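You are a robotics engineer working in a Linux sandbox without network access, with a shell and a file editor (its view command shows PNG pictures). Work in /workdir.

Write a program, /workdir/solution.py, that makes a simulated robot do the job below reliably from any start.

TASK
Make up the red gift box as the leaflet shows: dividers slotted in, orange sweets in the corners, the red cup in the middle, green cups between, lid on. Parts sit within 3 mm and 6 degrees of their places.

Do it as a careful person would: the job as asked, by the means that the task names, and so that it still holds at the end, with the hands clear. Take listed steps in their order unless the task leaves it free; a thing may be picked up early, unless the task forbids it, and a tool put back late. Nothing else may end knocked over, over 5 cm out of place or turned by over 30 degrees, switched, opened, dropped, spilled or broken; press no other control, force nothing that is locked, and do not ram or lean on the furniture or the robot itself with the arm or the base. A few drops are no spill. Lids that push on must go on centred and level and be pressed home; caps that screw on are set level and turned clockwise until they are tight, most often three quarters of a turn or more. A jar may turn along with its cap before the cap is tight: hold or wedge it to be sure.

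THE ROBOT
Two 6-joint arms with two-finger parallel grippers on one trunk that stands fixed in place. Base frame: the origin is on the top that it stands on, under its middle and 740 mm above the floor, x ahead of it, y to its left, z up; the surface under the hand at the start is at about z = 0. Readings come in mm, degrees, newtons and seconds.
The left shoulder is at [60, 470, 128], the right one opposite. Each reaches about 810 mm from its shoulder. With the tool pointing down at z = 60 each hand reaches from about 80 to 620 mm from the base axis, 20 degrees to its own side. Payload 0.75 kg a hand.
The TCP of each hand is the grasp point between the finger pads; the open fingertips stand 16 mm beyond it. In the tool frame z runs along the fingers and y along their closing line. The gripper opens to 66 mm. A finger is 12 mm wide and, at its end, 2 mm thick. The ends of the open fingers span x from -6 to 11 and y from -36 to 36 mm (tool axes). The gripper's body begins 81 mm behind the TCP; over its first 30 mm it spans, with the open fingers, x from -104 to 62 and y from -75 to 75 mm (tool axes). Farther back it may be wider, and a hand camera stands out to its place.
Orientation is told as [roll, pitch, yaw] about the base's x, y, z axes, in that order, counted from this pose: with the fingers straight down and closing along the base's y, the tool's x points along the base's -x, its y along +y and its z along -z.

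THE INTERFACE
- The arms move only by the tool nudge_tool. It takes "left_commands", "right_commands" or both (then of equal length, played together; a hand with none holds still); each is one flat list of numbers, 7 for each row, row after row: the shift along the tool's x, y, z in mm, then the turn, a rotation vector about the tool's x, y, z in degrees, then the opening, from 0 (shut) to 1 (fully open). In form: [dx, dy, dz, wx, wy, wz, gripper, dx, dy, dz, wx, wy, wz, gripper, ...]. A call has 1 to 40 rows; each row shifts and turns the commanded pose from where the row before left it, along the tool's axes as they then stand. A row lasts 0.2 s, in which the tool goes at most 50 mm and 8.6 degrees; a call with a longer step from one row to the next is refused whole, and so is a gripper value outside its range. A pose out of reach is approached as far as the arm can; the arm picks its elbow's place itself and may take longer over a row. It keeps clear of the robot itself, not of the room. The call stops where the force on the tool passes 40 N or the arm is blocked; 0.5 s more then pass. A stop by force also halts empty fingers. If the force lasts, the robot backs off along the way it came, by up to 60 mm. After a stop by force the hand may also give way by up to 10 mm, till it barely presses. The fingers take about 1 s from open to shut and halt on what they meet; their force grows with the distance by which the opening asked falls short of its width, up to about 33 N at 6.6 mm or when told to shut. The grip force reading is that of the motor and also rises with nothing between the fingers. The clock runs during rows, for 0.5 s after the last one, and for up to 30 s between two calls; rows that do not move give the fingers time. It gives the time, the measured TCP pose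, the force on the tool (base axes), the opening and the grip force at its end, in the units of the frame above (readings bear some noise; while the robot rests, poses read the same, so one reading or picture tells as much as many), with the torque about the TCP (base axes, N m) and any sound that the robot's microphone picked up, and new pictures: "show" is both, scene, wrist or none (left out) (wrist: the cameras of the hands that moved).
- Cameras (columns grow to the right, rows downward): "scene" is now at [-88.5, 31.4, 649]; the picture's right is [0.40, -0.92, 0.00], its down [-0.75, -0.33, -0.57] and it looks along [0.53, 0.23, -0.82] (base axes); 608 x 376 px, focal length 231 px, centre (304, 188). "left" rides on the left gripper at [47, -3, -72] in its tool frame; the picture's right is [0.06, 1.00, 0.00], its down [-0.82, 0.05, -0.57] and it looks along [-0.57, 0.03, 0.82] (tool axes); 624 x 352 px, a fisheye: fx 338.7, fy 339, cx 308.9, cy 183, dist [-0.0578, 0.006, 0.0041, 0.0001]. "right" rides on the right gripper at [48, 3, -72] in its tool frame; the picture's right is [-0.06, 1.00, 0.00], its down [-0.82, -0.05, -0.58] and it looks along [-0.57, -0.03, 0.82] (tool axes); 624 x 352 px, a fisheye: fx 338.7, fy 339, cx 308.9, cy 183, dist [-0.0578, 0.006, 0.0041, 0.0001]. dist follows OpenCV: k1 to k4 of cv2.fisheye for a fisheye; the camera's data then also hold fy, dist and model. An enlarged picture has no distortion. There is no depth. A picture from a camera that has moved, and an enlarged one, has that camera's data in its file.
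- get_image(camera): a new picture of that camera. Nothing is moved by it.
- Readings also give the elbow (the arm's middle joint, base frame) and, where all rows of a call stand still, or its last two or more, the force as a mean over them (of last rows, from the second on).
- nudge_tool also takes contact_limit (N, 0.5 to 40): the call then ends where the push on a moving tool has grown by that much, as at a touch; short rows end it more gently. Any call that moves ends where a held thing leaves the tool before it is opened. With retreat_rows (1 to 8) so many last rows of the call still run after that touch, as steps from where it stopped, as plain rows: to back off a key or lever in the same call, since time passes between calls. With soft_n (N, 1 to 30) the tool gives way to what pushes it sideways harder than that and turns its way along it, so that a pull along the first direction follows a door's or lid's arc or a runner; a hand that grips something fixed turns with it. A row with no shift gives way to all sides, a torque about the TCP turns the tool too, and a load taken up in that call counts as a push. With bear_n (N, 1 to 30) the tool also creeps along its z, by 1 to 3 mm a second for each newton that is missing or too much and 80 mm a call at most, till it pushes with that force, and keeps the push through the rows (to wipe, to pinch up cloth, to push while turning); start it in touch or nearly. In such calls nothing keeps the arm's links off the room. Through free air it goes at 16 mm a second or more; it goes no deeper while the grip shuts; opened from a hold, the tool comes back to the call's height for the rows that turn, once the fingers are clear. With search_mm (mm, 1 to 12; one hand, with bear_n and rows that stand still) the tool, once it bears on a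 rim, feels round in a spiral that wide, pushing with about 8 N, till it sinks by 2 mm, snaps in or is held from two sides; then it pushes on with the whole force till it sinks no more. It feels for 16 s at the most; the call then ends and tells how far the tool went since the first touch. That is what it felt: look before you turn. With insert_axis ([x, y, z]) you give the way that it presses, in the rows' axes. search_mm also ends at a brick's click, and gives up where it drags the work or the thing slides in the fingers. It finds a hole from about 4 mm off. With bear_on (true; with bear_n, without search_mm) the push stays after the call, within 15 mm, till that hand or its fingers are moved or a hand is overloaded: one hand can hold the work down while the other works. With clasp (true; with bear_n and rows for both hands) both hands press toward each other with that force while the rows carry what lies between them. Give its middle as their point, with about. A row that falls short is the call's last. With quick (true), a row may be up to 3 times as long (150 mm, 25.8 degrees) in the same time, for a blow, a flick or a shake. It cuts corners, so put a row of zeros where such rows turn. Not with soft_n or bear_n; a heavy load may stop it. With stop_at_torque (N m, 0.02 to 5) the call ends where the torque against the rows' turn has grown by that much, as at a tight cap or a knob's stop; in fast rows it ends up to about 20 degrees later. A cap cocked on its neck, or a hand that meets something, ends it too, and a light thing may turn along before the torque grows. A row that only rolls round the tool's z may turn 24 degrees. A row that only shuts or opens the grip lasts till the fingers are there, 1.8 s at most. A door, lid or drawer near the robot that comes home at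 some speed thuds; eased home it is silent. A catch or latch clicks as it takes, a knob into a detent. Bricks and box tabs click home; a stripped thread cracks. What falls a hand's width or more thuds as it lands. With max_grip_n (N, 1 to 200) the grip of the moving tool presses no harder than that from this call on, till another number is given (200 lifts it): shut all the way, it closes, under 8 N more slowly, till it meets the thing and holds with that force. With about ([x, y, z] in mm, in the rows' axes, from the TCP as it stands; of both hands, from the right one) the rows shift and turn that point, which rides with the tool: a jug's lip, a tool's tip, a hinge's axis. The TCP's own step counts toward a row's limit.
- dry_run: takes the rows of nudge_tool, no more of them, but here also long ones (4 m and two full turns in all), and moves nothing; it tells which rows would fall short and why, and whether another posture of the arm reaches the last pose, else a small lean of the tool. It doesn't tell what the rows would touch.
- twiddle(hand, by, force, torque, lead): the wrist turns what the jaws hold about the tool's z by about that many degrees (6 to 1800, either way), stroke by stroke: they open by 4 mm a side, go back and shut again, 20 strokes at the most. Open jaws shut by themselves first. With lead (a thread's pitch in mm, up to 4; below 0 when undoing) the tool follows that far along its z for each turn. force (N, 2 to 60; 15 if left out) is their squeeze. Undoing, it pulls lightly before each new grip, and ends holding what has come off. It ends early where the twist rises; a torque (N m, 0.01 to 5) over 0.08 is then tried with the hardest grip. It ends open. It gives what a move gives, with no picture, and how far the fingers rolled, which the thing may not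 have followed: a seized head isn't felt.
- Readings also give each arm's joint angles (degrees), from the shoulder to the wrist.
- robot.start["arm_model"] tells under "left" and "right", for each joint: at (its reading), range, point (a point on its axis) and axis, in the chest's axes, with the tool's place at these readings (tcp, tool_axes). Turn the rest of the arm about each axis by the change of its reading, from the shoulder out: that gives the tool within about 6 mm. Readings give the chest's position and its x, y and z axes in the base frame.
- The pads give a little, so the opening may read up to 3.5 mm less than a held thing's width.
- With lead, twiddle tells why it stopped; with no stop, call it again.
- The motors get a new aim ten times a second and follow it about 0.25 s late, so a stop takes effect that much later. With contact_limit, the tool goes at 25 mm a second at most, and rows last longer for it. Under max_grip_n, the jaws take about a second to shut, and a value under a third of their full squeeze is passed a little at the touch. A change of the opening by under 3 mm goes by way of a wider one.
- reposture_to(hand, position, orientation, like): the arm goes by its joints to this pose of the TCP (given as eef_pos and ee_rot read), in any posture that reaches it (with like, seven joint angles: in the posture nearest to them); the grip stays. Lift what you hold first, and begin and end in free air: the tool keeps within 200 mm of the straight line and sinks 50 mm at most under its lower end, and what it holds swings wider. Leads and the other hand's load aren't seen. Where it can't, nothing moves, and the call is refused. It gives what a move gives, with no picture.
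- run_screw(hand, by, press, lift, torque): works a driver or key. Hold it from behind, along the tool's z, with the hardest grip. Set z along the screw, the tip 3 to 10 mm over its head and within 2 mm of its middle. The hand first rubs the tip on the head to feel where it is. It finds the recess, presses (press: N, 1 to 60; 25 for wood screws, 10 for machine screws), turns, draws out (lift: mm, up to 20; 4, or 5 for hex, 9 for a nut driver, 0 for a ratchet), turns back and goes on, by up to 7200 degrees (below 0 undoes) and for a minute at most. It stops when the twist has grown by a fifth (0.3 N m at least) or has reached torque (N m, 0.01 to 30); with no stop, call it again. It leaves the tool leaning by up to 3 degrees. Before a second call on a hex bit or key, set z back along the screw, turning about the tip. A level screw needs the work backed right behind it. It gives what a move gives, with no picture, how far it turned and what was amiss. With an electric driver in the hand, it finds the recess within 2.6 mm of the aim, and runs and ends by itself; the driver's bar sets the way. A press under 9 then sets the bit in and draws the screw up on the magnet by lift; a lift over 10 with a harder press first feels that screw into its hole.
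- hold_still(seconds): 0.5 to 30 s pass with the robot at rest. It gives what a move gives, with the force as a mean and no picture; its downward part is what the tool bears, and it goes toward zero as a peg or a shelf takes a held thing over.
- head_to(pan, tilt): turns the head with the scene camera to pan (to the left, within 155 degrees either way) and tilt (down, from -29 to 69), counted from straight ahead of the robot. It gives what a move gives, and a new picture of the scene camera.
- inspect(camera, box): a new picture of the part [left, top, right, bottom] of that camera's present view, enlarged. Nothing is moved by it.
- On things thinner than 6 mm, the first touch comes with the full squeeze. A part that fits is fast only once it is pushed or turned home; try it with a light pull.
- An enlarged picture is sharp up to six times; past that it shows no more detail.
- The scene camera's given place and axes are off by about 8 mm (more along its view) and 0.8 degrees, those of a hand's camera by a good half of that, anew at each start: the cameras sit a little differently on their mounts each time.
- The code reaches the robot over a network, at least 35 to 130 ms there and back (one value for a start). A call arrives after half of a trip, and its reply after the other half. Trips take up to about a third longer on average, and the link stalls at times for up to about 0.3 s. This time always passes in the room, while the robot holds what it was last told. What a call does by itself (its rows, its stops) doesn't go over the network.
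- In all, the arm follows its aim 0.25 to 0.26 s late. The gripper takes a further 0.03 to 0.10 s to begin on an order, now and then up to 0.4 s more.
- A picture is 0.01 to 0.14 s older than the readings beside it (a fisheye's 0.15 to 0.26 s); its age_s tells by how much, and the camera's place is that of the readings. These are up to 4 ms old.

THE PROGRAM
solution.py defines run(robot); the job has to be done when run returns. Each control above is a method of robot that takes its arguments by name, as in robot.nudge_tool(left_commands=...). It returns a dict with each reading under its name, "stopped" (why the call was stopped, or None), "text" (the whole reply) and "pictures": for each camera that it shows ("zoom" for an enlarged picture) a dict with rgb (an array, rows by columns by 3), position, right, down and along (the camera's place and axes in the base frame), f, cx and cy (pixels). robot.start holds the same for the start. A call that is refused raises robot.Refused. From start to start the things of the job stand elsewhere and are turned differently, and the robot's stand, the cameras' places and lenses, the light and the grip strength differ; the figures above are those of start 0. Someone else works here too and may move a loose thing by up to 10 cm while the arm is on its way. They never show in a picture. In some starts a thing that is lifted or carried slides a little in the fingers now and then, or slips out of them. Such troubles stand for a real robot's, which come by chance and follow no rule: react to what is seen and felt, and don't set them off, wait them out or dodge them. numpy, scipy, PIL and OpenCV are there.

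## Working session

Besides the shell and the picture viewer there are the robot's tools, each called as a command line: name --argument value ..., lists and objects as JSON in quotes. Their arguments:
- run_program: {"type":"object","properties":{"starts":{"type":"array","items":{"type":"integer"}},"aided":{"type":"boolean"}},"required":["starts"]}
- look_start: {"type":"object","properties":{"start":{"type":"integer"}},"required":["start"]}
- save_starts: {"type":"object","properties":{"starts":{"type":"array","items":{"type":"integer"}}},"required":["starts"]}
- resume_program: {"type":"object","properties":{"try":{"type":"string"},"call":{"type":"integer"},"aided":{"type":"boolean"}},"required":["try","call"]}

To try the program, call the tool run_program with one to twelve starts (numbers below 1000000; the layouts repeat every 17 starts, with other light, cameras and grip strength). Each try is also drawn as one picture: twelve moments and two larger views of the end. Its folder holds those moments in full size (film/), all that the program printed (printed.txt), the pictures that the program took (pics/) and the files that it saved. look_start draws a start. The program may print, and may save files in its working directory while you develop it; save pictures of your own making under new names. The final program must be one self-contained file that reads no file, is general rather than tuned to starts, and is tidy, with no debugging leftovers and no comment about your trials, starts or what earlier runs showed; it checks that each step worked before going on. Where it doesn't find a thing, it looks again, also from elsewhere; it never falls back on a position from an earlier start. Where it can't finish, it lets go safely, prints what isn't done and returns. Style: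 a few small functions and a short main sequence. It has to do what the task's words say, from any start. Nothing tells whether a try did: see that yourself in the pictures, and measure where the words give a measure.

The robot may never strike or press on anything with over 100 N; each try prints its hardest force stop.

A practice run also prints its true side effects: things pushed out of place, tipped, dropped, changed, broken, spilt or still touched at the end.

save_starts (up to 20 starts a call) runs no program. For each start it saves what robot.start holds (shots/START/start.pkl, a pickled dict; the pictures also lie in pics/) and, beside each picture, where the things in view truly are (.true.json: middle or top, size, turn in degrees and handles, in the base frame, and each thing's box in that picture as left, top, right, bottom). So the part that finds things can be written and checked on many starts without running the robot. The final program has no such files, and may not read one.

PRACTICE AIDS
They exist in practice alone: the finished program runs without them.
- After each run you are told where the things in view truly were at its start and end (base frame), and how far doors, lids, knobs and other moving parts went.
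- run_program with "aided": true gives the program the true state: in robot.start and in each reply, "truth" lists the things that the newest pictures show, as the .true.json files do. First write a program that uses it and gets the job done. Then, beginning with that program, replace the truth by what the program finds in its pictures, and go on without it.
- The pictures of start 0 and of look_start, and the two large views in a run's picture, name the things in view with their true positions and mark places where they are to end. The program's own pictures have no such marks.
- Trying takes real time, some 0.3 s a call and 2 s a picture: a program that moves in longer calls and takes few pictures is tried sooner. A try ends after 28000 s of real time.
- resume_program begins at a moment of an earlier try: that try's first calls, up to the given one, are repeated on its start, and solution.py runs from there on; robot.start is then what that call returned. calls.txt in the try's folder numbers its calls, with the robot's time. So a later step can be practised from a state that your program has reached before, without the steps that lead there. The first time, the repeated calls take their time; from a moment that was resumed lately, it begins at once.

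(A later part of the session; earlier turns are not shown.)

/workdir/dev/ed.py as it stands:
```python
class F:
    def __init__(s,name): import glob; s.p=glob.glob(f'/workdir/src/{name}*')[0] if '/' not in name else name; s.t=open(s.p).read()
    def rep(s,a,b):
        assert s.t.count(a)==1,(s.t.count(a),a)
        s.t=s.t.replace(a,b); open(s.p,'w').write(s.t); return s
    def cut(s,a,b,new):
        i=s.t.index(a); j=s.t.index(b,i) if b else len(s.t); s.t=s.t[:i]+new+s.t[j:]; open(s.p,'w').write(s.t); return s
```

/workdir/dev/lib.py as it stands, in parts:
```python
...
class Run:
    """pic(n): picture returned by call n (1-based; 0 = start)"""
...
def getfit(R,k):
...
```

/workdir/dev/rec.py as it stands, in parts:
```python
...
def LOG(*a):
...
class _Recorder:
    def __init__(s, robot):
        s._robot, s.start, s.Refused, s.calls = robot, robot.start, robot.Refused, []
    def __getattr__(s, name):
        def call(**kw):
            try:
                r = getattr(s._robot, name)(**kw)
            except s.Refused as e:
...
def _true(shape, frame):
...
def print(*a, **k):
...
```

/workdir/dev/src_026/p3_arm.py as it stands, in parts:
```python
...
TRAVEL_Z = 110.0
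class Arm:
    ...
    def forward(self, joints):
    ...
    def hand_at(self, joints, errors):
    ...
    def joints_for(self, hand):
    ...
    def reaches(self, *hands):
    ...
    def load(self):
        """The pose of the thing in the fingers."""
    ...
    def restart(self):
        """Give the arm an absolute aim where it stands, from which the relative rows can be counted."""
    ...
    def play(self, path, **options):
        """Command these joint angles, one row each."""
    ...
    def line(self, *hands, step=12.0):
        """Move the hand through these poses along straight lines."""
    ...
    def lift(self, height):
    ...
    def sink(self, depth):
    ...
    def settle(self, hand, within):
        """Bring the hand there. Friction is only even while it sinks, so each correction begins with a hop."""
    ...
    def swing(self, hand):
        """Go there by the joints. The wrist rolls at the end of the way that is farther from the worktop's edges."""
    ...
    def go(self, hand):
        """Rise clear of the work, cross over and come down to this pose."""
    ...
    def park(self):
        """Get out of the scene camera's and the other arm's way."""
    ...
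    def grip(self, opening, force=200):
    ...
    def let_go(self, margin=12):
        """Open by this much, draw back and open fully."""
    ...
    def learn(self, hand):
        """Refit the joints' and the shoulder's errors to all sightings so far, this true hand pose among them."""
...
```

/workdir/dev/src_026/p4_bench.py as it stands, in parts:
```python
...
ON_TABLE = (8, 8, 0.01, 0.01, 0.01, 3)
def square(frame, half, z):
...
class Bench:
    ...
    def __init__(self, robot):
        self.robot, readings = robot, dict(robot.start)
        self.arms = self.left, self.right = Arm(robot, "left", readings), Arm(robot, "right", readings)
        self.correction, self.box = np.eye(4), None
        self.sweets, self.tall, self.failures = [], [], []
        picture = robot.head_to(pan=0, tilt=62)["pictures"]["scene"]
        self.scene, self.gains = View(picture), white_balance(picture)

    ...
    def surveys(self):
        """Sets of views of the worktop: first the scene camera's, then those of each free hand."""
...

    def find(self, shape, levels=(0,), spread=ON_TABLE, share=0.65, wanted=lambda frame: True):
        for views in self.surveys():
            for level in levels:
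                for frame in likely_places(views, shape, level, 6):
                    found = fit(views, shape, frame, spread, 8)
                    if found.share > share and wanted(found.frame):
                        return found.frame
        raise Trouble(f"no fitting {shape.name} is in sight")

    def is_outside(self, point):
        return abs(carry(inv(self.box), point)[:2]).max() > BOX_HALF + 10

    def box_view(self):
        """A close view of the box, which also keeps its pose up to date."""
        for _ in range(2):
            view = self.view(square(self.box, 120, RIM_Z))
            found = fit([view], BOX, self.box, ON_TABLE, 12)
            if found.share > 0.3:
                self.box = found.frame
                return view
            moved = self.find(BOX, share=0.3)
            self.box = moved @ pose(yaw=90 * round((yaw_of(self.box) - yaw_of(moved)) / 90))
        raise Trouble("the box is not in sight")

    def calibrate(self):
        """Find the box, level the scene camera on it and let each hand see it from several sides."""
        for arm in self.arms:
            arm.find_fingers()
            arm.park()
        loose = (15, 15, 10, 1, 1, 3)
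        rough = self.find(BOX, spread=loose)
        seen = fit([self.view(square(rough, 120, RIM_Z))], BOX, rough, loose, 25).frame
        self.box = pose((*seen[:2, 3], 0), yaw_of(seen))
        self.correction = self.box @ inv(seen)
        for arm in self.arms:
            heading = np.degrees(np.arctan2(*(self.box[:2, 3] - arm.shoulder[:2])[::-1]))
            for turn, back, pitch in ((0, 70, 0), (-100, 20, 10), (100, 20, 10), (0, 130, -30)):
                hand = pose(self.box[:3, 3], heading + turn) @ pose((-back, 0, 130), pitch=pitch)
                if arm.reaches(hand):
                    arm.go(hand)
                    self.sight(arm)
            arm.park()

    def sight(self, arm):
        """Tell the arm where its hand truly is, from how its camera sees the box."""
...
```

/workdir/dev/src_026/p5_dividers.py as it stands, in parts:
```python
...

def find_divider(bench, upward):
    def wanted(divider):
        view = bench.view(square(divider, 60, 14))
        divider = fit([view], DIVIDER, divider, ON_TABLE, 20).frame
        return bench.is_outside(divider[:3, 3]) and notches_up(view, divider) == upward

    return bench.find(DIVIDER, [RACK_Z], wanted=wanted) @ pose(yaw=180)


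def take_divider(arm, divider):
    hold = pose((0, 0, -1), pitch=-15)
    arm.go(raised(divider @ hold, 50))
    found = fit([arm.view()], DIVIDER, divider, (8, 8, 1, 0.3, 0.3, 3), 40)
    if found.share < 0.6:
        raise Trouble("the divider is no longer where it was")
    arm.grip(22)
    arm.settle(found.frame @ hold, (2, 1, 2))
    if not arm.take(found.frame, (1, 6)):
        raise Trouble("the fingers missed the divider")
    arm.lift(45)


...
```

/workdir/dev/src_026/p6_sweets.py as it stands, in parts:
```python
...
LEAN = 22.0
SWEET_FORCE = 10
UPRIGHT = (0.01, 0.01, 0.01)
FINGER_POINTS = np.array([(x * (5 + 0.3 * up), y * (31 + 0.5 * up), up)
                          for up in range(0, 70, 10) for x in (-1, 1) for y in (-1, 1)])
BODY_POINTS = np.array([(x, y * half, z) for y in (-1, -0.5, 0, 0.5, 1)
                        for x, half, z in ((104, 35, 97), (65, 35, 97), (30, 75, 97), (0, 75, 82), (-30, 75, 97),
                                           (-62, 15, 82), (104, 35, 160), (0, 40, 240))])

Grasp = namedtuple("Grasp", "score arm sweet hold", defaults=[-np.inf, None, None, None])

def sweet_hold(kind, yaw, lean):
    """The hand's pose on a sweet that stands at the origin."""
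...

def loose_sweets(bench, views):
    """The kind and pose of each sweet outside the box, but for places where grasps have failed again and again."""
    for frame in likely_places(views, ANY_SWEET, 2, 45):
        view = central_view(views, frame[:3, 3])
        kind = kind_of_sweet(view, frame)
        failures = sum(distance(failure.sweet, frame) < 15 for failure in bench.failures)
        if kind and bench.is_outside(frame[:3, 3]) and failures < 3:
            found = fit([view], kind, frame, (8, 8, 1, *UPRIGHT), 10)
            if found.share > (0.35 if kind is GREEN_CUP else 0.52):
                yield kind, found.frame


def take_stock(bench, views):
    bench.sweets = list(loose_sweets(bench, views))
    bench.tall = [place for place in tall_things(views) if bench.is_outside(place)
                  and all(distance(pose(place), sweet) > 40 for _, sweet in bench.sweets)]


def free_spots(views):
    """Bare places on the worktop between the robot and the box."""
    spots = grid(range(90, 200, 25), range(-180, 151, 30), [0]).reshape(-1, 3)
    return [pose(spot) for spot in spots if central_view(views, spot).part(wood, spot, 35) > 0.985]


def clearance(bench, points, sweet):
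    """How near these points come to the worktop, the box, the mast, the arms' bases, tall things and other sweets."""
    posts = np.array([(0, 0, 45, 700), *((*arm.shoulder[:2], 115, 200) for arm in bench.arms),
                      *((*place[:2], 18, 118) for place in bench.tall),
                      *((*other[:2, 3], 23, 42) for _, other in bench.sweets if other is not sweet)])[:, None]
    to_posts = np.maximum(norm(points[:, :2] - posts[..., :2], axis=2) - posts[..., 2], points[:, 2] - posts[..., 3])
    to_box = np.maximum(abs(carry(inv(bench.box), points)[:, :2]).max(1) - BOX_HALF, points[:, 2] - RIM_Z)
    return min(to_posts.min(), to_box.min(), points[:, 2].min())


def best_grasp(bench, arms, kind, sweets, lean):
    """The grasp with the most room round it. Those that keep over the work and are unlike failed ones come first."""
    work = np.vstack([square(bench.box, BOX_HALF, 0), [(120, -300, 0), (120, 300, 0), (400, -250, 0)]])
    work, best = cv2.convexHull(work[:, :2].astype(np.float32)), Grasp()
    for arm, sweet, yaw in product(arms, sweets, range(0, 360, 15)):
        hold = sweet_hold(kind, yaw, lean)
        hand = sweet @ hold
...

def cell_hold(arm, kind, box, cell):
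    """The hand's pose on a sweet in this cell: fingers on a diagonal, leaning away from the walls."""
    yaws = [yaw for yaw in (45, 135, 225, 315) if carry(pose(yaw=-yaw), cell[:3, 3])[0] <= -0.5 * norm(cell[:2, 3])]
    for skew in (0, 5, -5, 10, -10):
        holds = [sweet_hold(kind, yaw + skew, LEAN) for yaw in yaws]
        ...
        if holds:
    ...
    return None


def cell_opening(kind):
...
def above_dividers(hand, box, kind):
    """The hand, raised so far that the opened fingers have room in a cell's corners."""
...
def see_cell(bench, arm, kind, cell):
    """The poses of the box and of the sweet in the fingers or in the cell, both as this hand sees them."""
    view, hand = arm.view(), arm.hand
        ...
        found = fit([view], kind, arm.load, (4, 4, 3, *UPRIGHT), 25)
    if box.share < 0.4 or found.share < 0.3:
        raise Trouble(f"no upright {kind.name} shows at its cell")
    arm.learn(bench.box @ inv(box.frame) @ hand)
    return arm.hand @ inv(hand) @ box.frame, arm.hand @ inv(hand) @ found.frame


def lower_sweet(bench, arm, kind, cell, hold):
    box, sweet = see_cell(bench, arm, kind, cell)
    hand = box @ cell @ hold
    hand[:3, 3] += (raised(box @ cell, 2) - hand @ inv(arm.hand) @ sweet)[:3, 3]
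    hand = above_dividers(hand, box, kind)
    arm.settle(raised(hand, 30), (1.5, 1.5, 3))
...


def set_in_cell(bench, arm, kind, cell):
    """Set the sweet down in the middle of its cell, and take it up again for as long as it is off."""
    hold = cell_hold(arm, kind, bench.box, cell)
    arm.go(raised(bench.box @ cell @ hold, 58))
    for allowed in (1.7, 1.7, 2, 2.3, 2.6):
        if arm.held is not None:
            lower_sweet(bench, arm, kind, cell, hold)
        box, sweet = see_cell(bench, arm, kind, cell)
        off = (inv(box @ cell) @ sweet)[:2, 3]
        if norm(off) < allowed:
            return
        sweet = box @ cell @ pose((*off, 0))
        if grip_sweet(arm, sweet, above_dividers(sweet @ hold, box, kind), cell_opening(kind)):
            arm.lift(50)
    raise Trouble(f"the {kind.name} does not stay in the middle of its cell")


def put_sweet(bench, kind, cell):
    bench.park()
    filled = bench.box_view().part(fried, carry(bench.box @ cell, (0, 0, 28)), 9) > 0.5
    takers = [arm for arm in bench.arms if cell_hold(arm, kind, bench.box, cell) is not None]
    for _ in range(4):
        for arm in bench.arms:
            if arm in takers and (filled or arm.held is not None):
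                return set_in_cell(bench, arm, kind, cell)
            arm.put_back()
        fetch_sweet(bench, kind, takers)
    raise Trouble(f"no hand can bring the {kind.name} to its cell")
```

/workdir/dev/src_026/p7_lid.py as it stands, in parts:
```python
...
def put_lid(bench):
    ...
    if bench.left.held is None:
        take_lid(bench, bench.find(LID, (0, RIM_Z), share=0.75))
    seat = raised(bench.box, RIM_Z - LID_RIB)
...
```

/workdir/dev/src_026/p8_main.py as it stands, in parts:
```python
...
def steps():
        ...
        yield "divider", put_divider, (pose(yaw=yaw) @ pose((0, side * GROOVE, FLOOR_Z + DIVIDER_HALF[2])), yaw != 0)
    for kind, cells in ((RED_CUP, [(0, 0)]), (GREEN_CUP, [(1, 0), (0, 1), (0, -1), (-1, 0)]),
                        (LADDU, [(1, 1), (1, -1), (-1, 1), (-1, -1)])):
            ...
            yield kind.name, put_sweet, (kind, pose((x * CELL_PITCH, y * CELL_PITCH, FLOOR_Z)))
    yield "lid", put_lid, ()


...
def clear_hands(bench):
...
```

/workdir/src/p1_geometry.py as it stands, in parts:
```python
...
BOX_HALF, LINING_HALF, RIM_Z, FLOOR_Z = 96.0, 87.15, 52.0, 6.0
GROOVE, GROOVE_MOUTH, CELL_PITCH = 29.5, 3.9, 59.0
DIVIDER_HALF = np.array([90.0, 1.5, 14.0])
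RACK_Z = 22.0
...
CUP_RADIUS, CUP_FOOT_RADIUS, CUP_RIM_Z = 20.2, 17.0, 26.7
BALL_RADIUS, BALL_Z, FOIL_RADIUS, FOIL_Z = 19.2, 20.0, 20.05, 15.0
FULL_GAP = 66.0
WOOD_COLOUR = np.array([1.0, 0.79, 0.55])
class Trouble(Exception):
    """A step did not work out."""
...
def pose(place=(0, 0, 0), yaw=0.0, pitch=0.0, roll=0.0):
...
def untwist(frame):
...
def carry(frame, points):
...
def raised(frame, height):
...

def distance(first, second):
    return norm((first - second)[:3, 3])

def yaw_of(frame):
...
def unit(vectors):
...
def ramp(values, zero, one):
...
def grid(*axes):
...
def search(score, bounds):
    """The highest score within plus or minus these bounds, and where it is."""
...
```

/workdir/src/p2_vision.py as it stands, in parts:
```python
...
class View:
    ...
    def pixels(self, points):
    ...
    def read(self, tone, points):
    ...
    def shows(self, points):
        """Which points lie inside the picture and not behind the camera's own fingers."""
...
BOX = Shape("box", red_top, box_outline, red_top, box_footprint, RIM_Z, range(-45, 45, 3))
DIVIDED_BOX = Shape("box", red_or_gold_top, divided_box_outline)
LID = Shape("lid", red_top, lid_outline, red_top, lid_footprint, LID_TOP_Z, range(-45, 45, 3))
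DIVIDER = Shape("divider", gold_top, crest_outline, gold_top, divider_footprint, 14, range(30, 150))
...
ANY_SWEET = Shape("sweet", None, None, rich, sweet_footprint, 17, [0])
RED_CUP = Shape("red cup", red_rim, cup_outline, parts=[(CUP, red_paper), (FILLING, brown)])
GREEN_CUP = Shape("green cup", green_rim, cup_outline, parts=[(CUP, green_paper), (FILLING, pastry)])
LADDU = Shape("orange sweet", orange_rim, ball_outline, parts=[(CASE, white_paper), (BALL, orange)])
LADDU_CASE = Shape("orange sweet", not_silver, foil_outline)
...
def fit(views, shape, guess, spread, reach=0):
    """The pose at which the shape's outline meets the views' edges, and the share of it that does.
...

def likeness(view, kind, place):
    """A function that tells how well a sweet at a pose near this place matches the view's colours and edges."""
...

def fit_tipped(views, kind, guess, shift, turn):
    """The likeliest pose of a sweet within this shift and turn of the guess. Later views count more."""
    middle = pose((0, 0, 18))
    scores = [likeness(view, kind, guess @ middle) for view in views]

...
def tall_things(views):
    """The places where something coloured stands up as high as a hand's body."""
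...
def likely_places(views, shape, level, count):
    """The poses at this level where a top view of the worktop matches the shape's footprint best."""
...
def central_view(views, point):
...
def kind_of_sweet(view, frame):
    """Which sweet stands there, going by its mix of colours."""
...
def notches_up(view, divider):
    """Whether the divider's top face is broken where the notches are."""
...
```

```bash
cd /workdir && python3 - <<'E'
exec(open('/workdir/dev/ed.py').read())
F('p2').cut('def likeness','def fit_tipped','''def middle_of(sweet):
    return carry(sweet, (0, 0, SWEET_MIDDLE))


def likeness(view, kind, near):
    """A function that tells how well a sweet at a pose near this one matches the view's colours and edges."""
    scale = min(1, norm(middle_of(near) - view.frame[:3, 3]) / view.focal[0])
    to_patch = np.c_[scale * np.eye(2), 60 - scale * view.pixels(middle_of(near))]
    paper, filling, rgb = (cv2.warpAffine(cv2.GaussianBlur(np.float32(image), (0, 0), 0.4 / scale), to_patch, (120, 120))
                           for image in (*(tone(view) for _, tone in kind.parts), view.rgb))
    edges = ramp(cv2.morphologyEx(np.log(cv2.medianBlur(rgb, 5) + 30), cv2.MORPH_GRADIENT, None).max(2), 0, 0.3)
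    as_paper, as_filling = paper - filling - 0.2, 1.6 * filling - paper - 0.2

    def score(frame):
        parts = np.zeros(paper.shape, np.uint8)
        for part in (0, 1) if carry(inv(frame), view.frame[:3, 3])[2] > CUP_RIM_Z else (1, 0):
            corners = scale * view.pixels(carry(frame, kind.parts[part][0])) + to_patch[:, 2]
            cv2.fillConvexPoly(parts, cv2.convexHull(np.int32(16 * corners)), part + 1, shift=4)
        outline = cv2.morphologyEx(parts.clip(0, 1), cv2.MORPH_GRADIENT, None) > 0
        return (as_paper[parts == 1].sum() + as_filling[parts == 2].sum() + 4 * edges[outline].sum()) / 2500

    return score


''').rep("middle = pose((0, 0, 18))\n    scores = [likeness(view, kind, guess @ middle) for view in views]","middle = pose((0, 0, SWEET_MIDDLE))\n    scores = [likeness(view, kind, guess) for view in views]")
F('p1').rep("FULL_GAP = 66.0","SWEET_MIDDLE = 18.0\nFULL_GAP = 66.0").rep('''def distance(first''','''def backed_off(hand, height):
    """The hand drawn back as straight up as it can go without a shift along the fingers' closing line."""
    return pose(height * unit((0, 0, 1) - hand[2, 1] * hand[:3, 1])) @ hand


def distance(first''')
F('p4').cut('    def find(','    def is_outside','''    def find(self, shape, levels=(0,), spread=ON_TABLE, share=0.65):
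        """The poses at which the shape shows, one after the other, until there are no more."""
        for views in self.surveys():
            for level in levels:
                for frame in likely_places(views, shape, level, 20):
                    found = fit(views, shape, frame, spread, 8)
                    if found.share > share:
                        yield found.frame
        raise Trouble(f"no fitting {shape.name} is in sight")

    def failures_at(self, frame):
        return sum(norm((hand - frame)[:2, 3]) < 15 for hand in self.failures)

''').rep("moved = self.find(BOX, share=0.3)","moved = next(self.find(BOX, share=0.3))").rep("rough = self.find(BOX, spread=loose)","rough = next(self.find(BOX, spread=loose))").rep('''        self.sweets, self.tall, self.failures = [], [], []
''','''        self.sweets, self.placed, self.tall, self.spots, self.failures, self.first_views = [], [], [], [], [], []
''')
F('p7').rep("bench.find(LID, (0, RIM_Z), share=0.75)","next(bench.find(LID, (0, RIM_Z), share=0.75))")
F('p5').cut('def find_divider','def take_divider','''def find_divider(bench, upward):
    for rough in bench.find(DIVIDER, [RACK_Z]):
        if bench.is_outside(rough[:3, 3]):
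            view = bench.view(square(rough, 75, 14))
            divider, share = max((fit([view], DIVIDER, rough @ pose((shift, 0, 0)), ON_TABLE, 20)
                                  for shift in sorted(range(-40, 41, 8), key=abs)), key=lambda result: result.share)
            if share > 0.7 and notches_up(view, divider) == upward:
                return divider @ pose(yaw=180)


''')
F('p6').cut('FINGER_POINTS =','BODY_POINTS =','''FINGER_POINTS = np.array([(x * (5 + 0.3 * up), y * (3 + 0.5 * up), up)
                          for up in (0, 4, 8, 13, 20, 30, 40, 50, 60) for x in (-1, 1) for y in (-1, 1)])
''').rep('''Grasp = namedtuple''','''FILLING_ORDER = [(RED_CUP, 0, 0), (GREEN_CUP, 1, 0), (GREEN_CUP, 0, 1), (GREEN_CUP, 0, -1), (GREEN_CUP, -1, 0),
                 (LADDU, 1, 1), (LADDU, 1, -1), (LADDU, -1, 1), (LADDU, -1, -1)]

Grasp = namedtuple''').cut('def loose_sweets','def cell_hold','''def loose_sweets(bench, views):
    """The kind and pose of each sweet that stands outside the box, but for places where grasps have failed twice."""
    for frame in likely_places(views, ANY_SWEET, 2, 45):
        view = central_view(views, frame[:3, 3])
        kind = kind_of_sweet(view, frame)
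        if kind and bench.is_outside(frame[:3, 3]):
            found = fit([view], kind, frame, (8, 8, 1, *UPRIGHT), 10)
            if found.share > (0.35 if kind is GREEN_CUP else 0.52) and bench.failures_at(found.frame) < 2:
                yield kind, found.frame


def free_spots(views):
    """Bare places on the worktop between the robot and the box."""
    for spot in grid(range(90, 200, 25), range(-180, 151, 30), [0]).reshape(-1, 3):
        view = central_view(views, spot)
        if view.shows(spot) and view.part(wood, spot, 35) > 0.985:
            yield pose(spot)


def take_stock(bench, views):
    bench.first_views = bench.first_views or views
    bench.sweets = [*loose_sweets(bench, views), *((kind, bench.box @ cell) for kind, cell in bench.placed)]
    bench.spots = list(free_spots(views))
    bench.tall = [place for place in tall_things(views) if bench.is_outside(place)
                  and all(distance(pose(place), sweet) > 40 for _, sweet in bench.sweets)]


def room_at_box(bench, points, sweet):
    """How near these points come to the box or, for a sweet inside it, to its walls and the dividers round its cell."""
    local, middle = carry(inv(bench.box), points), carry(inv(bench.box), middle_of(sweet))
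    across, height = abs(local[:, :2]).max(1), local[:, 2]
    if abs(middle[:2]).max() > BOX_HALF:
        return np.maximum(across - BOX_HALF, height - RIM_Z).min()
    in_cell = abs(local[:, :2] - CELL_PITCH * np.round(middle[:2] / CELL_PITCH)).max(1)
    return min(np.maximum(LINING_HALF - across, height - RIM_Z).min(),
               np.maximum(GROOVE - DIVIDER_HALF[1] - in_cell, height - FLOOR_Z - 2 * DIVIDER_HALF[2]).min())


def room_for(bench, hand, sweet, opening):
    """How near the hand comes to the worktop, the box, the mast, the arms' bases, tall things and other sweets."""
    points = carry(hand, np.vstack([FINGER_POINTS + np.sign(FINGER_POINTS) * (0, opening / 2, 0), BODY_POINTS]))
    posts = np.array([(0, 0, 45, 700), *((*arm.shoulder[:2], 115, 200) for arm in bench.arms),
                      *((*place[:2], 18, 118) for place in bench.tall),
                      *((*other[:2, 3], 23, 42) for _, other in bench.sweets if other is not sweet)])[:, None]
    to_posts = np.maximum(norm(points[:, :2] - posts[..., :2], axis=2) - posts[..., 2], points[:, 2] - posts[..., 3])
    return min(to_posts.min(), room_at_box(bench, points, sweet), points[:, 2].min())


def grasp_score(bench, arm, hand, sweet, opening):
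    """The room round the hand, less marks for being out beyond the work and for being like a grasp that failed."""
    if not arm.reaches(hand, raised(hand, TRAVEL_Z - 20)):
        return -np.inf
    work = np.vstack([square(bench.box, BOX_HALF, 0), [(120, -300, 0), (120, 300, 0), (400, -250, 0)]])
    work = cv2.convexHull(work[:, :2].astype(np.float32))
    beyond = [max(0, -cv2.pointPolygonTest(work, point[:2].tolist(), True)) for point in carry(hand, BODY_POINTS)]
    repeats = sum(norm(untwist(inv(hand) @ failure)) < 40 for failure in bench.failures)
    marks = 0.1 * np.mean(beyond) + 0.01 * abs(arm.joints_for(hand)[5]) + 6 * repeats
    return min(room_for(bench, hand, sweet, opening), 14) - marks


def best_grasp(bench, arms, kind, sweets, lean):
    holds = [sweet_hold(kind, yaw, lean) for yaw in range(0, 360, 15)]
    grasps = [Grasp(grasp_score(bench, arm, sweet @ hold, sweet, WIDE), arm, sweet, hold)
              for arm, sweet, hold in product(arms, sweets, holds)]
    return max([Grasp(), *grasps], key=lambda grasp: grasp.score)


def best_relay(bench, takers, kind, sweets):
    """A score, and the grasps with which a hand picks a sweet up and sets it down where a taker can grip it well."""
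    takes, best = [best_grasp(bench, takers, kind, [spot], LEAN) for spot in bench.spots], (-np.inf, None, None)
    for arm, lean in product(bench.arms, (0, 11, 22, 33, 44)):
        pick = best_grasp(bench, [arm], kind, sweets, lean)
        for take in takes:
            if min(pick.score, take.score) > best[0]:
                put = best_grasp(bench, [arm], kind, [take.sweet], lean)
                score = min(pick.score, put.score, take.score) + (put.score + take.score - 28 - abs(lean - LEAN)) / 10
                best = max(best, (score, pick, put), key=lambda relay: relay[0])
    return best


def grip_sweet(arm, sweet, hand, opening, narrowest=34.9):
    """Grip the sweet and tell whether the fingers have it at its widest part."""
    arm.grip(opening)
    arm.settle(backed_off(hand, 20), (1.5, 1.5, 4))
    arm.settle(hand, (1.2, 1.5, 1.2))
    if arm.take(sweet, (narrowest, 46), SWEET_FORCE):
        arm.held[1, 3] = 0
        return True
    arm.let_go(opening - arm.gap)
    return False


def take_sweet(bench, kind, grasp):
    _, arm, sweet, hold = grasp
    bench.failures.append(sweet @ hold)
    for lower in (0, 3):
        arm.go(raised(sweet @ hold, 38))
        sweet, share = fit([arm.view()], kind, sweet, (10, 10, 4, *UPRIGHT), 50)
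        if share < (0.55 if kind is LADDU else 0.45):
            raise Trouble(f"the {kind.name} does not stand where it was seen")
        if grip_sweet(arm, sweet, raised(sweet @ hold, -lower), WIDE):
            bench.failures.pop()
            return arm
    raise Trouble(f"the fingers missed the {kind.name}")


def set_down(kind, grasp):
    arm, hand = grasp.arm, grasp.sweet @ grasp.hold
    body = carry(arm.held, np.vstack([points for points, _ in kind.parts]))
    arm.go(raised(hand, 12 - carry(hand, body)[:, 2].min()))
    arm.sink(carry(arm.hand, body)[:, 2].min() + 1)
    arm.let_go()


def fallen_sweet(bench, kind, views):
    """The pose of what looks most like a sweet of this kind that was not there at first and is not accounted for."""
    before, best, top = dict(zip(views, bench.first_views)), None, 0.15
    changed = ANY_SWEET._replace(colour=lambda view: ramp(abs(view.rgb - before[view].rgb).max(2), 10, 40))
    for frame in likely_places(views, changed, 4, 25):
        if all(distance(frame, sweet) > 25 for _, sweet in bench.sweets):
            view = central_view(views, frame[:3, 3])
            found = fit_tipped([view], kind, frame, (15, 15, 4), 180)
            gain = min(found.share - likeness(before[view], kind, frame)(found.frame), found.share - 0.35)
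            if gain > top and all(norm(middle_of(found.frame) - middle_of(sweet)) > 30 for _, sweet in bench.sweets):
                best, top = found.frame, gain
    return best


def tipped_grasp(bench, arm, kind, sweet):
    """A grasp across a fallen sweet's axis: with room, deep, and such that the hand can turn it upright."""
    def hold(yaw, lean, skew, shift, depth):
        widest = BALL_Z if kind is LADDU or abs(lean) > 45 else CUP_RIM_Z
        return pose((0, 0, widest), yaw, 0, skew) @ pose(pitch=lean) @ pose((0, shift, -3 - depth))

    def score(trial):
        _, lean, skew, shift, depth = trial
        hand = sweet @ hold(*trial)
        marks = 0.1 * max(0, abs(lean) - 50) + 0.1 * abs(skew) + 0.4 * abs(shift) + 4 * abs(hand[2, 1]) - 0.4 * depth
        return max(grasp_score(bench, arm, hand, sweet, NARROW), 100 * hand[2, 2] - 400) - marks

    top, best = search(score, (180, 180, 20, 4, 3))
    return Grasp(top, arm, sweet, hold(*best))


def stand_up(bench, kind, sweet):
    """Look at a fallen sweet from several sides, pick it up and set it down on a bare spot, turned toward upright."""
    views = [bench.view(square(pose(middle_of(sweet)), 55, 0))]
    _, arm, _, hold = max((tipped_grasp(bench, arm, kind, sweet) for arm in bench.arms), key=lambda grasp: grasp.score)
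    for turn in (-70, 70, 0):
        post = pose((*middle_of(sweet)[:2], TRAVEL_Z), yaw_of(sweet @ hold) + turn, LEAN)
        if arm.reaches(post):
            arm.go(post)
            bench.sight(arm)
            views.append(arm.view(middle_of(sweet), 55))
    sweet, share = fit_tipped(views, kind, raised(sweet, 15), (25, 25, 25), 180)
    score, _, _, hold = tipped_grasp(bench, arm, kind, sweet)
    lean = np.degrees(np.arctan2(-hold[2, 0], hold[2, 2]))
    put = best_grasp(bench, [arm], kind, bench.spots, np.clip(lean, -50, 44))
    if share < 0.4 or min(score, put.score) < -50:
        raise Trouble(f"there is no way to stand the fallen {kind.name} up")
    opening = np.clip(NARROW + room_for(bench, sweet @ hold, sweet, NARROW), NARROW, WIDE)
    arm.grip(opening)
    arm.go(backed_off(sweet @ hold, 28))
    sweet = fit_tipped([*views, arm.view()], kind, sweet, (8, 8, 8), 5).frame
    bench.failures.append(sweet @ hold)
    if not grip_sweet(arm, sweet, sweet @ hold, opening, 30):
        raise Trouble(f"the fingers missed the fallen {kind.name}")
    set_down(kind, put)
    bench.failures.clear()


def fetch_sweet(bench, kind, takers):
    """Let a taker grip the handiest sweet of this kind and tell which, or else first put one where a taker can."""
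    bench.park()
    bench.box_view()
    for number, views in enumerate(bench.surveys()):
        take_stock(bench, views)
        sweets = [frame for its_kind, frame in bench.sweets if its_kind is kind]
        if number == 0 and len(sweets) < sum(its_kind is kind for its_kind, _, _ in FILLING_ORDER):
            fallen = fallen_sweet(bench, kind, views)
            if fallen is not None:
                return stand_up(bench, kind, fallen)
        sweets = [frame for frame in sweets if bench.is_outside(frame[:3, 3])]
        direct = best_grasp(bench, takers, kind, sweets, LEAN)
        if sweets and direct.score < 6:
            score, pick, put = best_relay(bench, takers, kind, sweets)
            if score > direct.score + 6:
                take_sweet(bench, kind, pick)
                return set_down(kind, put)
        if direct.arm:
            return take_sweet(bench, kind, direct)
    bench.failures.clear()
    raise Trouble(f"no {kind.name} is in sight and in reach")


''').rep("SWEET_FORCE = 10\n","SWEET_FORCE = 10\nWIDE, NARROW = 56.0, 43.0\n").cut('def set_in_cell',None,'''def set_in_cell(bench, arm, kind, cell):
    """Set the sweet down in its cell and take it up again while it is a little off. Tell whether it ends in place."""
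    hold = cell_hold(arm, kind, bench.box, cell)
    arm.go(raised(bench.box @ cell @ hold, 58))
    for allowed in (1.7, 1.7, 2, 2.3, 2.6):
        if arm.held is not None:
            lower_sweet(bench, arm, kind, cell, hold)
        box, sweet = see_cell(bench, arm, kind, cell)
        off = np.inf if sweet is None else (inv(box @ cell) @ sweet)[:2, 3]
        if not allowed < norm(off) < 6:
            return norm(off) <= allowed
        sweet = box @ cell @ pose((*off, 0))
        if grip_sweet(arm, sweet, above_dividers(sweet @ hold, box, kind), cell_opening(kind)):
            arm.lift(50)
    raise Trouble(f"the {kind.name} does not stay in the middle of its cell")


def put_sweet(bench, kind, cell):
    clear_hands(bench)
    takers = [arm for arm in bench.arms if cell_hold(arm, kind, bench.box, cell) is not None]
    filled = bench.box_view().part(fried, carry(bench.box @ cell, (0, 0, 28)), 9) > 0.5
    arm = takers[0] if filled else None
    for _ in range(7):
        if arm and set_in_cell(bench, arm, kind, cell):
            return bench.placed.append((kind, cell))
        arm = fetch_sweet(bench, kind, takers)
    raise Trouble(f"no hand can bring the {kind.name} to its cell")
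''').rep('''    if box.share < 0.4 or found.share < 0.3:
        raise Trouble(f"no upright {kind.name} shows at its cell")
    arm.learn(bench.box @ inv(box.frame) @ hand)
    return arm.hand @ inv(hand) @ box.frame, arm.hand @ inv(hand) @ found.frame
''','''    if box.share < 0.4:
        raise Trouble("the hand does not see the box")
    arm.learn(bench.box @ inv(box.frame) @ hand)
    return arm.hand @ inv(hand) @ box.frame, arm.hand @ inv(hand) @ found.frame if found.share > 0.3 else None
''').rep('''    box, sweet = see_cell(bench, arm, kind, cell)
    hand = box''','''    box, sweet = see_cell(bench, arm, kind, cell)
    if sweet is None:
        raise Trouble(f"the {kind.name} does not sit upright in the fingers")
    hand = box''')
F('p8').cut('    for kind, cells in','    yield "lid"','''    for kind, x, y in FILLING_ORDER:
        yield kind.name, put_sweet, (kind, pose((x * CELL_PITCH, y * CELL_PITCH, FLOOR_Z)))
''')
E
cat > dev/t55.py <<'E'
# tilt estimate of upright sweets from single hand views
exec(open('/workdir/dev/t52.py').read().split("if __name__")[0])
res={}
for run in sorted(glob.glob('/workdir/runs/026*'))[:6]:
    R=Run(os.path.basename(run)); fs=pickle.load(open(R.dir+'/fits.pkl','rb'))
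    for k,f in enumerate(fs):
        if f[0] in('LADDU','GREEN_CUP','RED_CUP') and f[5][0][3] is not None:
            what='take' if f[3]==50 else 'held' if f[2][2]==3 else 'cell'
            if what=='held': continue
            (v,),sh,g,sp,_,F=getfit(R,k); r=fit_tipped([v],sh,F,(8,8,3),180)
            res.setdefault((what,f[0]),[]).append('%d/%d/%d'%(np.degrees(np.arccos(r.frame[2,2])),100*r.share,100*likeness(v,sh,F)(F)))
for k in res: print(k,*res[k])
E
timeout 560 python3 dev/t55.py
```

```text
('take', 'RED_CUP') 10/95/93 4/91/90 15/85/85 5/89/87 8/91/87 16/86/86
('cell', 'RED_CUP') 3/91/86 7/91/86 3/95/90 4/89/86 5/88/84 7/91/86
('take', 'GREEN_CUP') 13/82/81 14/85/83 1/83/80 18/76/75 81/99/18 82/98/18 78/96/22 82/97/18 84/95/18 79/96/23 81/98/20 3/82/81 73/2/-5 14/80/78 17/82/81 15/84/82 14/82/81 13/84/84 10/82/80 22/85/82 14/85/84 1/75/73 6/84/83 4/84/82 1/81/80 13/87/85 16/81/79 7/85/83 4/82/81 13/81/81 12/84/83 8/78/76
('cell', 'GREEN_CUP') 6/83/80 3/80/78 13/81/77 6/78/75 21/73/69 0/81/76 12/75/73 11/78/77 16/81/77 13/79/76 7/73/70 5/75/71 7/83/77 7/83/79 12/77/73 6/74/71 7/74/70 6/82/78 4/78/74 9/78/73 8/76/72 10/76/70 8/81/76 14/79/77 15/79/76 2/71/66 8/77/73 8/75/72
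('take', 'LADDU') 26/104/102 6/107/104 51/106/101 6/110/104 61/109/100 19/102/99 6/109/105 8/106/101 33/97/94 40/110/108 55/109/106 11/108/105 3/110/105 14/109/107 11/107/105 11/110/106 52/107/101 83/14/2 64/113/103 44/111/105 16/109/106 5/108/104 6/106/101
('cell', 'LADDU') 45/113/109 46/111/105 39/110/105 15/87/86 38/107/104 43/111/108 41/109/107 23/98/97 17/104/103 43/112/110 41/114/109 41/114/109 22/96/95 42/107/105 46/112/109 44/113/107 0/110/104 48/112/106 42/101/99 31/77/71 34/78/69 46/77/71 28/78/70 55/60/40 34/80/73 28/79/70 33/78/72 37/78/70 30/78/74 33/78/71 34/78/72 54/63/50 38/79/69 37/77/71 46/76/69 27/111/109 35/110/107 26/93/92 18/103/101
```

```bash
cd /workdir && cat > dev/t56.py <<'E'
exec(open('/workdir/dev/lib.py').read())
import re
res={}
for run in sorted(glob.glob('/workdir/runs/02[46]*')):
    fs=pickle.load(open(run+'/fits.pkl','rb'))
    for m in re.finditer(r'fit#(\d+) (?:orange sweet|green cup|red cup) (\d\.\d\d)',open(run+'/log.txt').read()):
        f=fs[int(m[1])]; what='take' if f[3]==50 else 'held' if f[2][2]==3 else 'cell'
        res.setdefault((what,f[0]),[]).append((float(m[2]),run[-3:]+'#'+m[1]))
for k in res: r=sorted(res[k]); print(k,len(r),'median',r[len(r)//2][0],*['%.2f@%s'%x for x in r[:6]])
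E
python3 dev/t56.py
```

```text
('take', 'RED_CUP') 21 median 1.0 0.08@183#248 0.98@102#244 0.98@128#283 0.98@t88#276 1.00@105#262 1.00@118#261
('held', 'RED_CUP') 19 median 0.94 0.88@148#271 0.90@162#250 0.90@165#264 0.91@128#285 0.91@182#250 0.92@102#246
('cell', 'RED_CUP') 19 median 0.67 0.38@132#259 0.40@166#287 0.48@183#266 0.50@149#252 0.57@131#301 0.57@179#266
('take', 'GREEN_CUP') 86 median 1.0 0.00@149#281 0.07@213#279 0.22@148#361 0.22@148#381 0.23@148#391 0.25@148#351
('held', 'GREEN_CUP') 84 median 0.85 0.61@102#316 0.67@165#301 0.73@132#290 0.75@166#318 0.75@200#294 0.77@131#332
('cell', 'GREEN_CUP') 84 median 0.67 0.33@213#327 0.40@145#292 0.40@196#349 0.42@165#303 0.47@118#298 0.47@179#318
('take', 'LADDU') 83 median 0.95 0.00@118#349 0.00@132#330 0.10@166#446 0.80@165#341 0.80@200#352 0.85@102#360
('held', 'LADDU') 86 median 0.82 0.52@165#374 0.52@213#352 0.53@162#350 0.56@102#381 0.57@196#399 0.58@128#387
('cell', 'LADDU') 83 median 0.98 0.27@196#380 0.85@162#352 0.88@149#370 0.90@102#364 0.90@102#383 0.90@182#352
('cell', 'LADDU_CASE') 45 median 0.97 0.25@196#381 0.57@149#371 0.67@165#377 0.68@213#385 0.73@183#373 0.75@162#364
```

```bash
cd /workdir && grep -n "def see_cell" -A22 src/p6_sweets.py; grep STEP runs/026_start148/log.txt | head -7; tail -3 runs/026_start148/calls.txt; sed -n 1,3p runs/026_start148/calls.txt | cut -c1-150
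```

```text
243:def see_cell(bench, arm, kind, cell):
244-    """The poses of the box and of the sweet in the fingers or in the cell, both as this hand sees them."""
245-    view, hand = arm.view(), arm.hand
246-    box = fit([view], DIVIDED_BOX, bench.box, (5, 5, 4, 0.7, 0.7, 1), 25)
247-    if arm.held is None:
248-        found = fit([view], kind, box.frame @ cell, (4, 4, 1, *UPRIGHT), 25)
249-        if kind is LADDU:
250-            found = fit([view], LADDU_CASE, found.frame, (1, 1, 1, *UPRIGHT))
251-    else:
252-        found = fit([view], kind, arm.load, (4, 4, 3, *UPRIGHT), 25)
253-    if box.share < 0.4:
254-        raise Trouble("the hand does not see the box")
255-    arm.learn(bench.box @ inv(box.frame) @ hand)
256-    return arm.hand @ inv(hand) @ box.frame, arm.hand @ inv(hand) @ found.frame if found.share > 0.3 else None
257-
258-
259-def lower_sweet(bench, arm, kind, cell, hold):
260-    box, sweet = see_cell(bench, arm, kind, cell)
261-    if sweet is None:
262-        raise Trouble(f"the {kind.name} does not sit upright in the fingers")
263-    hand = box @ cell @ hold
264-    hand[:3, 3] += (raised(box @ cell, 2) - hand @ inv(arm.hand) @ sweet)[:3, 3]
265-    hand = above_dividers(hand, box, kind)
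[3] STEP finding the box
[38] STEP divider [-29.5 -0.0]
[92] STEP divider [29.5 0.0]
[142] STEP divider [0.0 -29.5]
[202] STEP divider [0.0 29.5]
[270] STEP red cup [0.0 0.0]
[298] STEP green cup [59.0 0.0]
535 704.7 s nudge_tool
536 705.5 s reposture_to
537 705.5 s get_image
1 0.9 s reposture_to
2 1.7 s reposture_to
3 2.8 s head_to
```

```bash
cd /workdir && python3 - <<'E'
exec(open('/workdir/dev/ed.py').read())
F('p6').cut('def see_cell','    hand = box @ cell @ hold\n','''def see_box(bench, arm):
    """A picture from the hand's camera, and the box's pose as this hand sees it."""
    view, hand = arm.view(), arm.hand
    box, share = fit([view], DIVIDED_BOX, bench.box, (5, 5, 4, 0.7, 0.7, 1), 25)
    if share < 0.4:
        raise Trouble("the hand does not see the box")
    arm.learn(bench.box @ inv(box) @ hand)
    view.frame = arm.hand @ arm.mount
    return view, arm.hand @ inv(hand) @ box


def offset_in_cell(view, kind, place):
    """How far from its place a sweet stands; infinite if no upright one shows there."""
    found = fit([view], kind, place, (4, 4, 1, *UPRIGHT), 25)
    if kind is LADDU:
        found = fit([view], LADDU_CASE, found.frame, (1, 1, 1, *UPRIGHT))
    upright = found.share + likeness(view, kind, place)(found.frame) > (1.1 if kind is LADDU else 0.8)
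    return (inv(place) @ found.frame)[:2, 3] if upright else np.inf


def lower_sweet(bench, arm, kind, cell, hold):
    view, box = see_box(bench, arm)
    sweet, share = fit([view], kind, arm.load, (4, 4, 3, *UPRIGHT), 25)
    if share < 0.3:
        raise Trouble(f"the {kind.name} does not sit upright in the fingers")
''').rep('''        box, sweet = see_cell(bench, arm, kind, cell)
        off = np.inf if sweet is None else (inv(box @ cell) @ sweet)[:2, 3]
''','''        view, box = see_box(bench, arm)
        off = offset_in_cell(view, kind, box @ cell)
''')
open('/workdir/dev/rec.py','a').write('''_ft = fit_tipped
def fit_tipped(views, kind, guess, shift, turn):
    f = _ft(views, kind, guess, shift, turn); m = middle_of(f.frame)
    LOG('  tip#%d' % len(_FITS), kind.name[0], len(views), '%.2f' % f.share, m, 'tilt %d' % np.degrees(np.arccos(f.frame[2, 2])), _true(kind, pose(m)) if len(views) > 1 else '')
    _FITS.append(([k for k, v in globals().items() if v is kind][0], guess, shift, turn, f.frame, [(v.call, v.gains, v.frame, v.fingers) for v in views])); _pickle.dump(_FITS, open('fits.pkl', 'wb'))
    return f
_tg = tipped_grasp
def tipped_grasp(bench, arm, kind, sweet):
    g = _tg(bench, arm, kind, sweet); h = sweet @ g.hold
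    LOG('  PLAN', arm.side, 'score %.1f room %.1f' % (g.score, room_for(bench, h, sweet, NARROW)), 'lean %d' % np.degrees(np.arctan2(-g.hold[2, 0], g.hold[2, 2])), 'hand', Rotation.from_matrix(h[:3, :3]).as_euler('ZYX', degrees=True), 'mid in hand', middle_of(inv(g.hold)), 'in box', middle_of(inv(bench.box) @ sweet))
    return g
''')
open('/workdir/dev/x_drop2.py','w').write('''
_rng = np.random.default_rng(); _dropped = []; _sic = set_in_cell
def set_in_cell(bench, arm, kind, cell):
    """practice only: the first sweet for each cell is dropped at a random row of its way"""
    if arm.held is None or len(bench.placed) in _dropped: return _sic(bench, arm, kind, cell)
    _dropped.append(len(bench.placed)); play = arm.play; hand = bench.box @ cell @ cell_hold(arm, kind, bench.box, cell)
    def cut(path, **k):
        out = np.array([abs((inv(bench.box) @ arm.hand_at(j, arm.errors))[:2, 3]).max() for j in path])
        rows = np.flatnonzero(out > 150) if _rng.random() > INSIDE else np.flatnonzero(out < 125)
        i = _rng.choice(rows) if len(rows) else 0
        tools = [arm.forward(j) for j in [arm.aim, *path[:i + 3]]]
        rows = [[*untwist(inv(a) @ b), 0 if n < i else 1] for n, (a, b) in enumerate(zip(tools, tools[1:]))]
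        arm.readings.update(arm.robot.nudge_tool(**{arm.side + "_commands": np.ravel(rows[:40]).tolist()})); arm.held = None; arm.opening = FULL_GAP; arm.restart(); play([arm.aim] * 2)
    arm.lift(TRAVEL_Z + EXTRA - arm.hand[2, 3]); arm.play = cut
    try: arm.swing(raised(hand, TRAVEL_Z - hand[2, 3]))
    finally: del arm.play
    raise Trouble('DROPPED')
def put_lid(bench): pass
''')
E
echo "SKIP=4; INSIDE=0.3; EXTRA=20" > dev/x_cfg.py; ./build.sh dev/rec.py dev/x_drop2.py dev/x_cfg.py; sed -n 268,273p runs/026_start148/calls.txt
```

```text
built 1506 lines
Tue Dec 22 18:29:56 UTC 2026
268 291.4 s get_image
269 291.8 s inspect
270 291.9 s inspect
271 294.3 s nudge_tool
272 297.0 s nudge_tool
273 297.8 s reposture_to
```

resume_program --try "026_start148" --call 270 --aided true

```text
start 148: the program ran to its end; ended at 292 s after 0 calls; force stops 0; side effects: none; picture: runs/027_start148/film.png
truly, at the start (base frame, mm): 
truly, at the end (base frame, mm):
```

```bash
cd /workdir && cat runs/027_start148/log.txt | tail -8; ls dev/*.py | tr '\n' ' '; grep -l "pictures" dev/x_*.py
```

```text
    self.lens, self.gains = View(robot.start["pictures"][side]), white_balance(robot.start["pictures"][side])
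KeyError: 'left'

[0] PRINT CRASH tart["pictures"][side]), white_balance(robot.start["pictures"][side])
                                 ~~~~~~~~~~~~~~~~~~~~~~~^^^^^^
KeyError: 'left'

[0] real 0 cpu 0
dev/base0.py dev/ed.py dev/fake.py dev/grips.py dev/kin0.py dev/lib.py dev/mont.py dev/rec.py dev/score.py dev/show.py dev/slips.py dev/surveys.py dev/t1.py dev/t10.py dev/t11.py dev/t12.py dev/t13.py dev/t14.py dev/t15.py dev/t16.py dev/t17.py dev/t18.py dev/t19.py dev/t2.py dev/t20.py dev/t21.py dev/t22.py dev/t23.py dev/t24.py dev/t25.py dev/t26.py dev/t27.py dev/t28.py dev/t29.py dev/t3.py dev/t30.py dev/t31.py dev/t32.py dev/t33.py dev/t34.py dev/t35.py dev/t36.py dev/t37.py dev/t38.py dev/t39.py dev/t4.py dev/t40.py dev/t41.py dev/t42.py dev/t43.py dev/t44.py dev/t5.py dev/t50.py dev/t51.py dev/t52.py dev/t53.py dev/t54.py dev/t55.py dev/t56.py dev/t6.py dev/t7.py dev/t8.py dev/t9.py dev/tile.py dev/track.py dev/vis0.py dev/x1.py dev/x2.py dev/x3.py dev/x4.py dev/x_cfg.py dev/x_drop.py dev/x_drop1.py dev/x_drop2.py dev/x_round.py 
```

```bash
cd /workdir && python3 - <<'E'
exec(open('/workdir/dev/ed.py').read())
F('/workdir/dev/rec.py').rep('''robot, robot.start, robot.Refused, []
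''','''robot, robot.start, robot.Refused, []
        if 'left' not in s.start['pictures'] or 'right' not in s.start['pictures']:
            global _REC; _REC = s; rs = {c: s.get_image(camera=c) for c in ('left', 'right')}
            s.start = {**s.start, **s.hold_still(seconds=0.5), 'pictures': {c: r['pictures'][c] for c, r in rs.items()}}
''')
E
./build.sh dev/rec.py dev/x_drop2.py dev/x_cfg.py
```

```text
built 1509 lines
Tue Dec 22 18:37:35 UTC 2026
```

resume_program --try "026_start148" --call 270 --aided true

```text
start 148: the program ran to its end; ended at 744 s after 241 calls; force stops 0; side effects: none; picture: runs/028_start148/film.png
truly, at the start (base frame, mm): 
truly, at the end (base frame, mm): red gift box middle [318.0, 10.0, 26.0], turned 94.0 degrees; gold divider middle [347.0, 12.0, 20.0], turned -87.0 degrees; gold divider middle [288.0, 8.0, 20.0], turned -86.0 degrees; gold divider middle [316.0, 39.0, 20.0], turned 4.0 degrees; gold divider middle [319.0, -20.0, 20.0], turned 4.0 degrees; orange laddu middle [230.0, -162.0, 23.0], turned -161.0 degrees; orange laddu middle [242.0, -243.0, 23.0], turned 144.0 degrees; orange laddu middle [136.0, -300.0, 19.0], turned -44.0 degrees; orange laddu middle [306.0, -162.0, 23.0], turned -122.0 degrees; cup of fried rings middle [379.0, -160.0, 20.0], turned 92.0 degrees; cup of fried rings middle [95.0, -52.0, 16.0], turned 100.0 degrees; cup of fried rings middle [109.0, 25.0, 16.0], turned 63.0 degrees; cup of fried rings middle [384.0, 8.0, 22.0], turned 134.0 degrees; cup of fried coils middle [316.0, 9.0, 22.0], turned -119.0 degrees; window lid middle [485.0, 236.0, 17.0], turned -94.0 degrees; brass barrel middle [335.0, -465.0, 57.0], turned -90.0 degrees
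```

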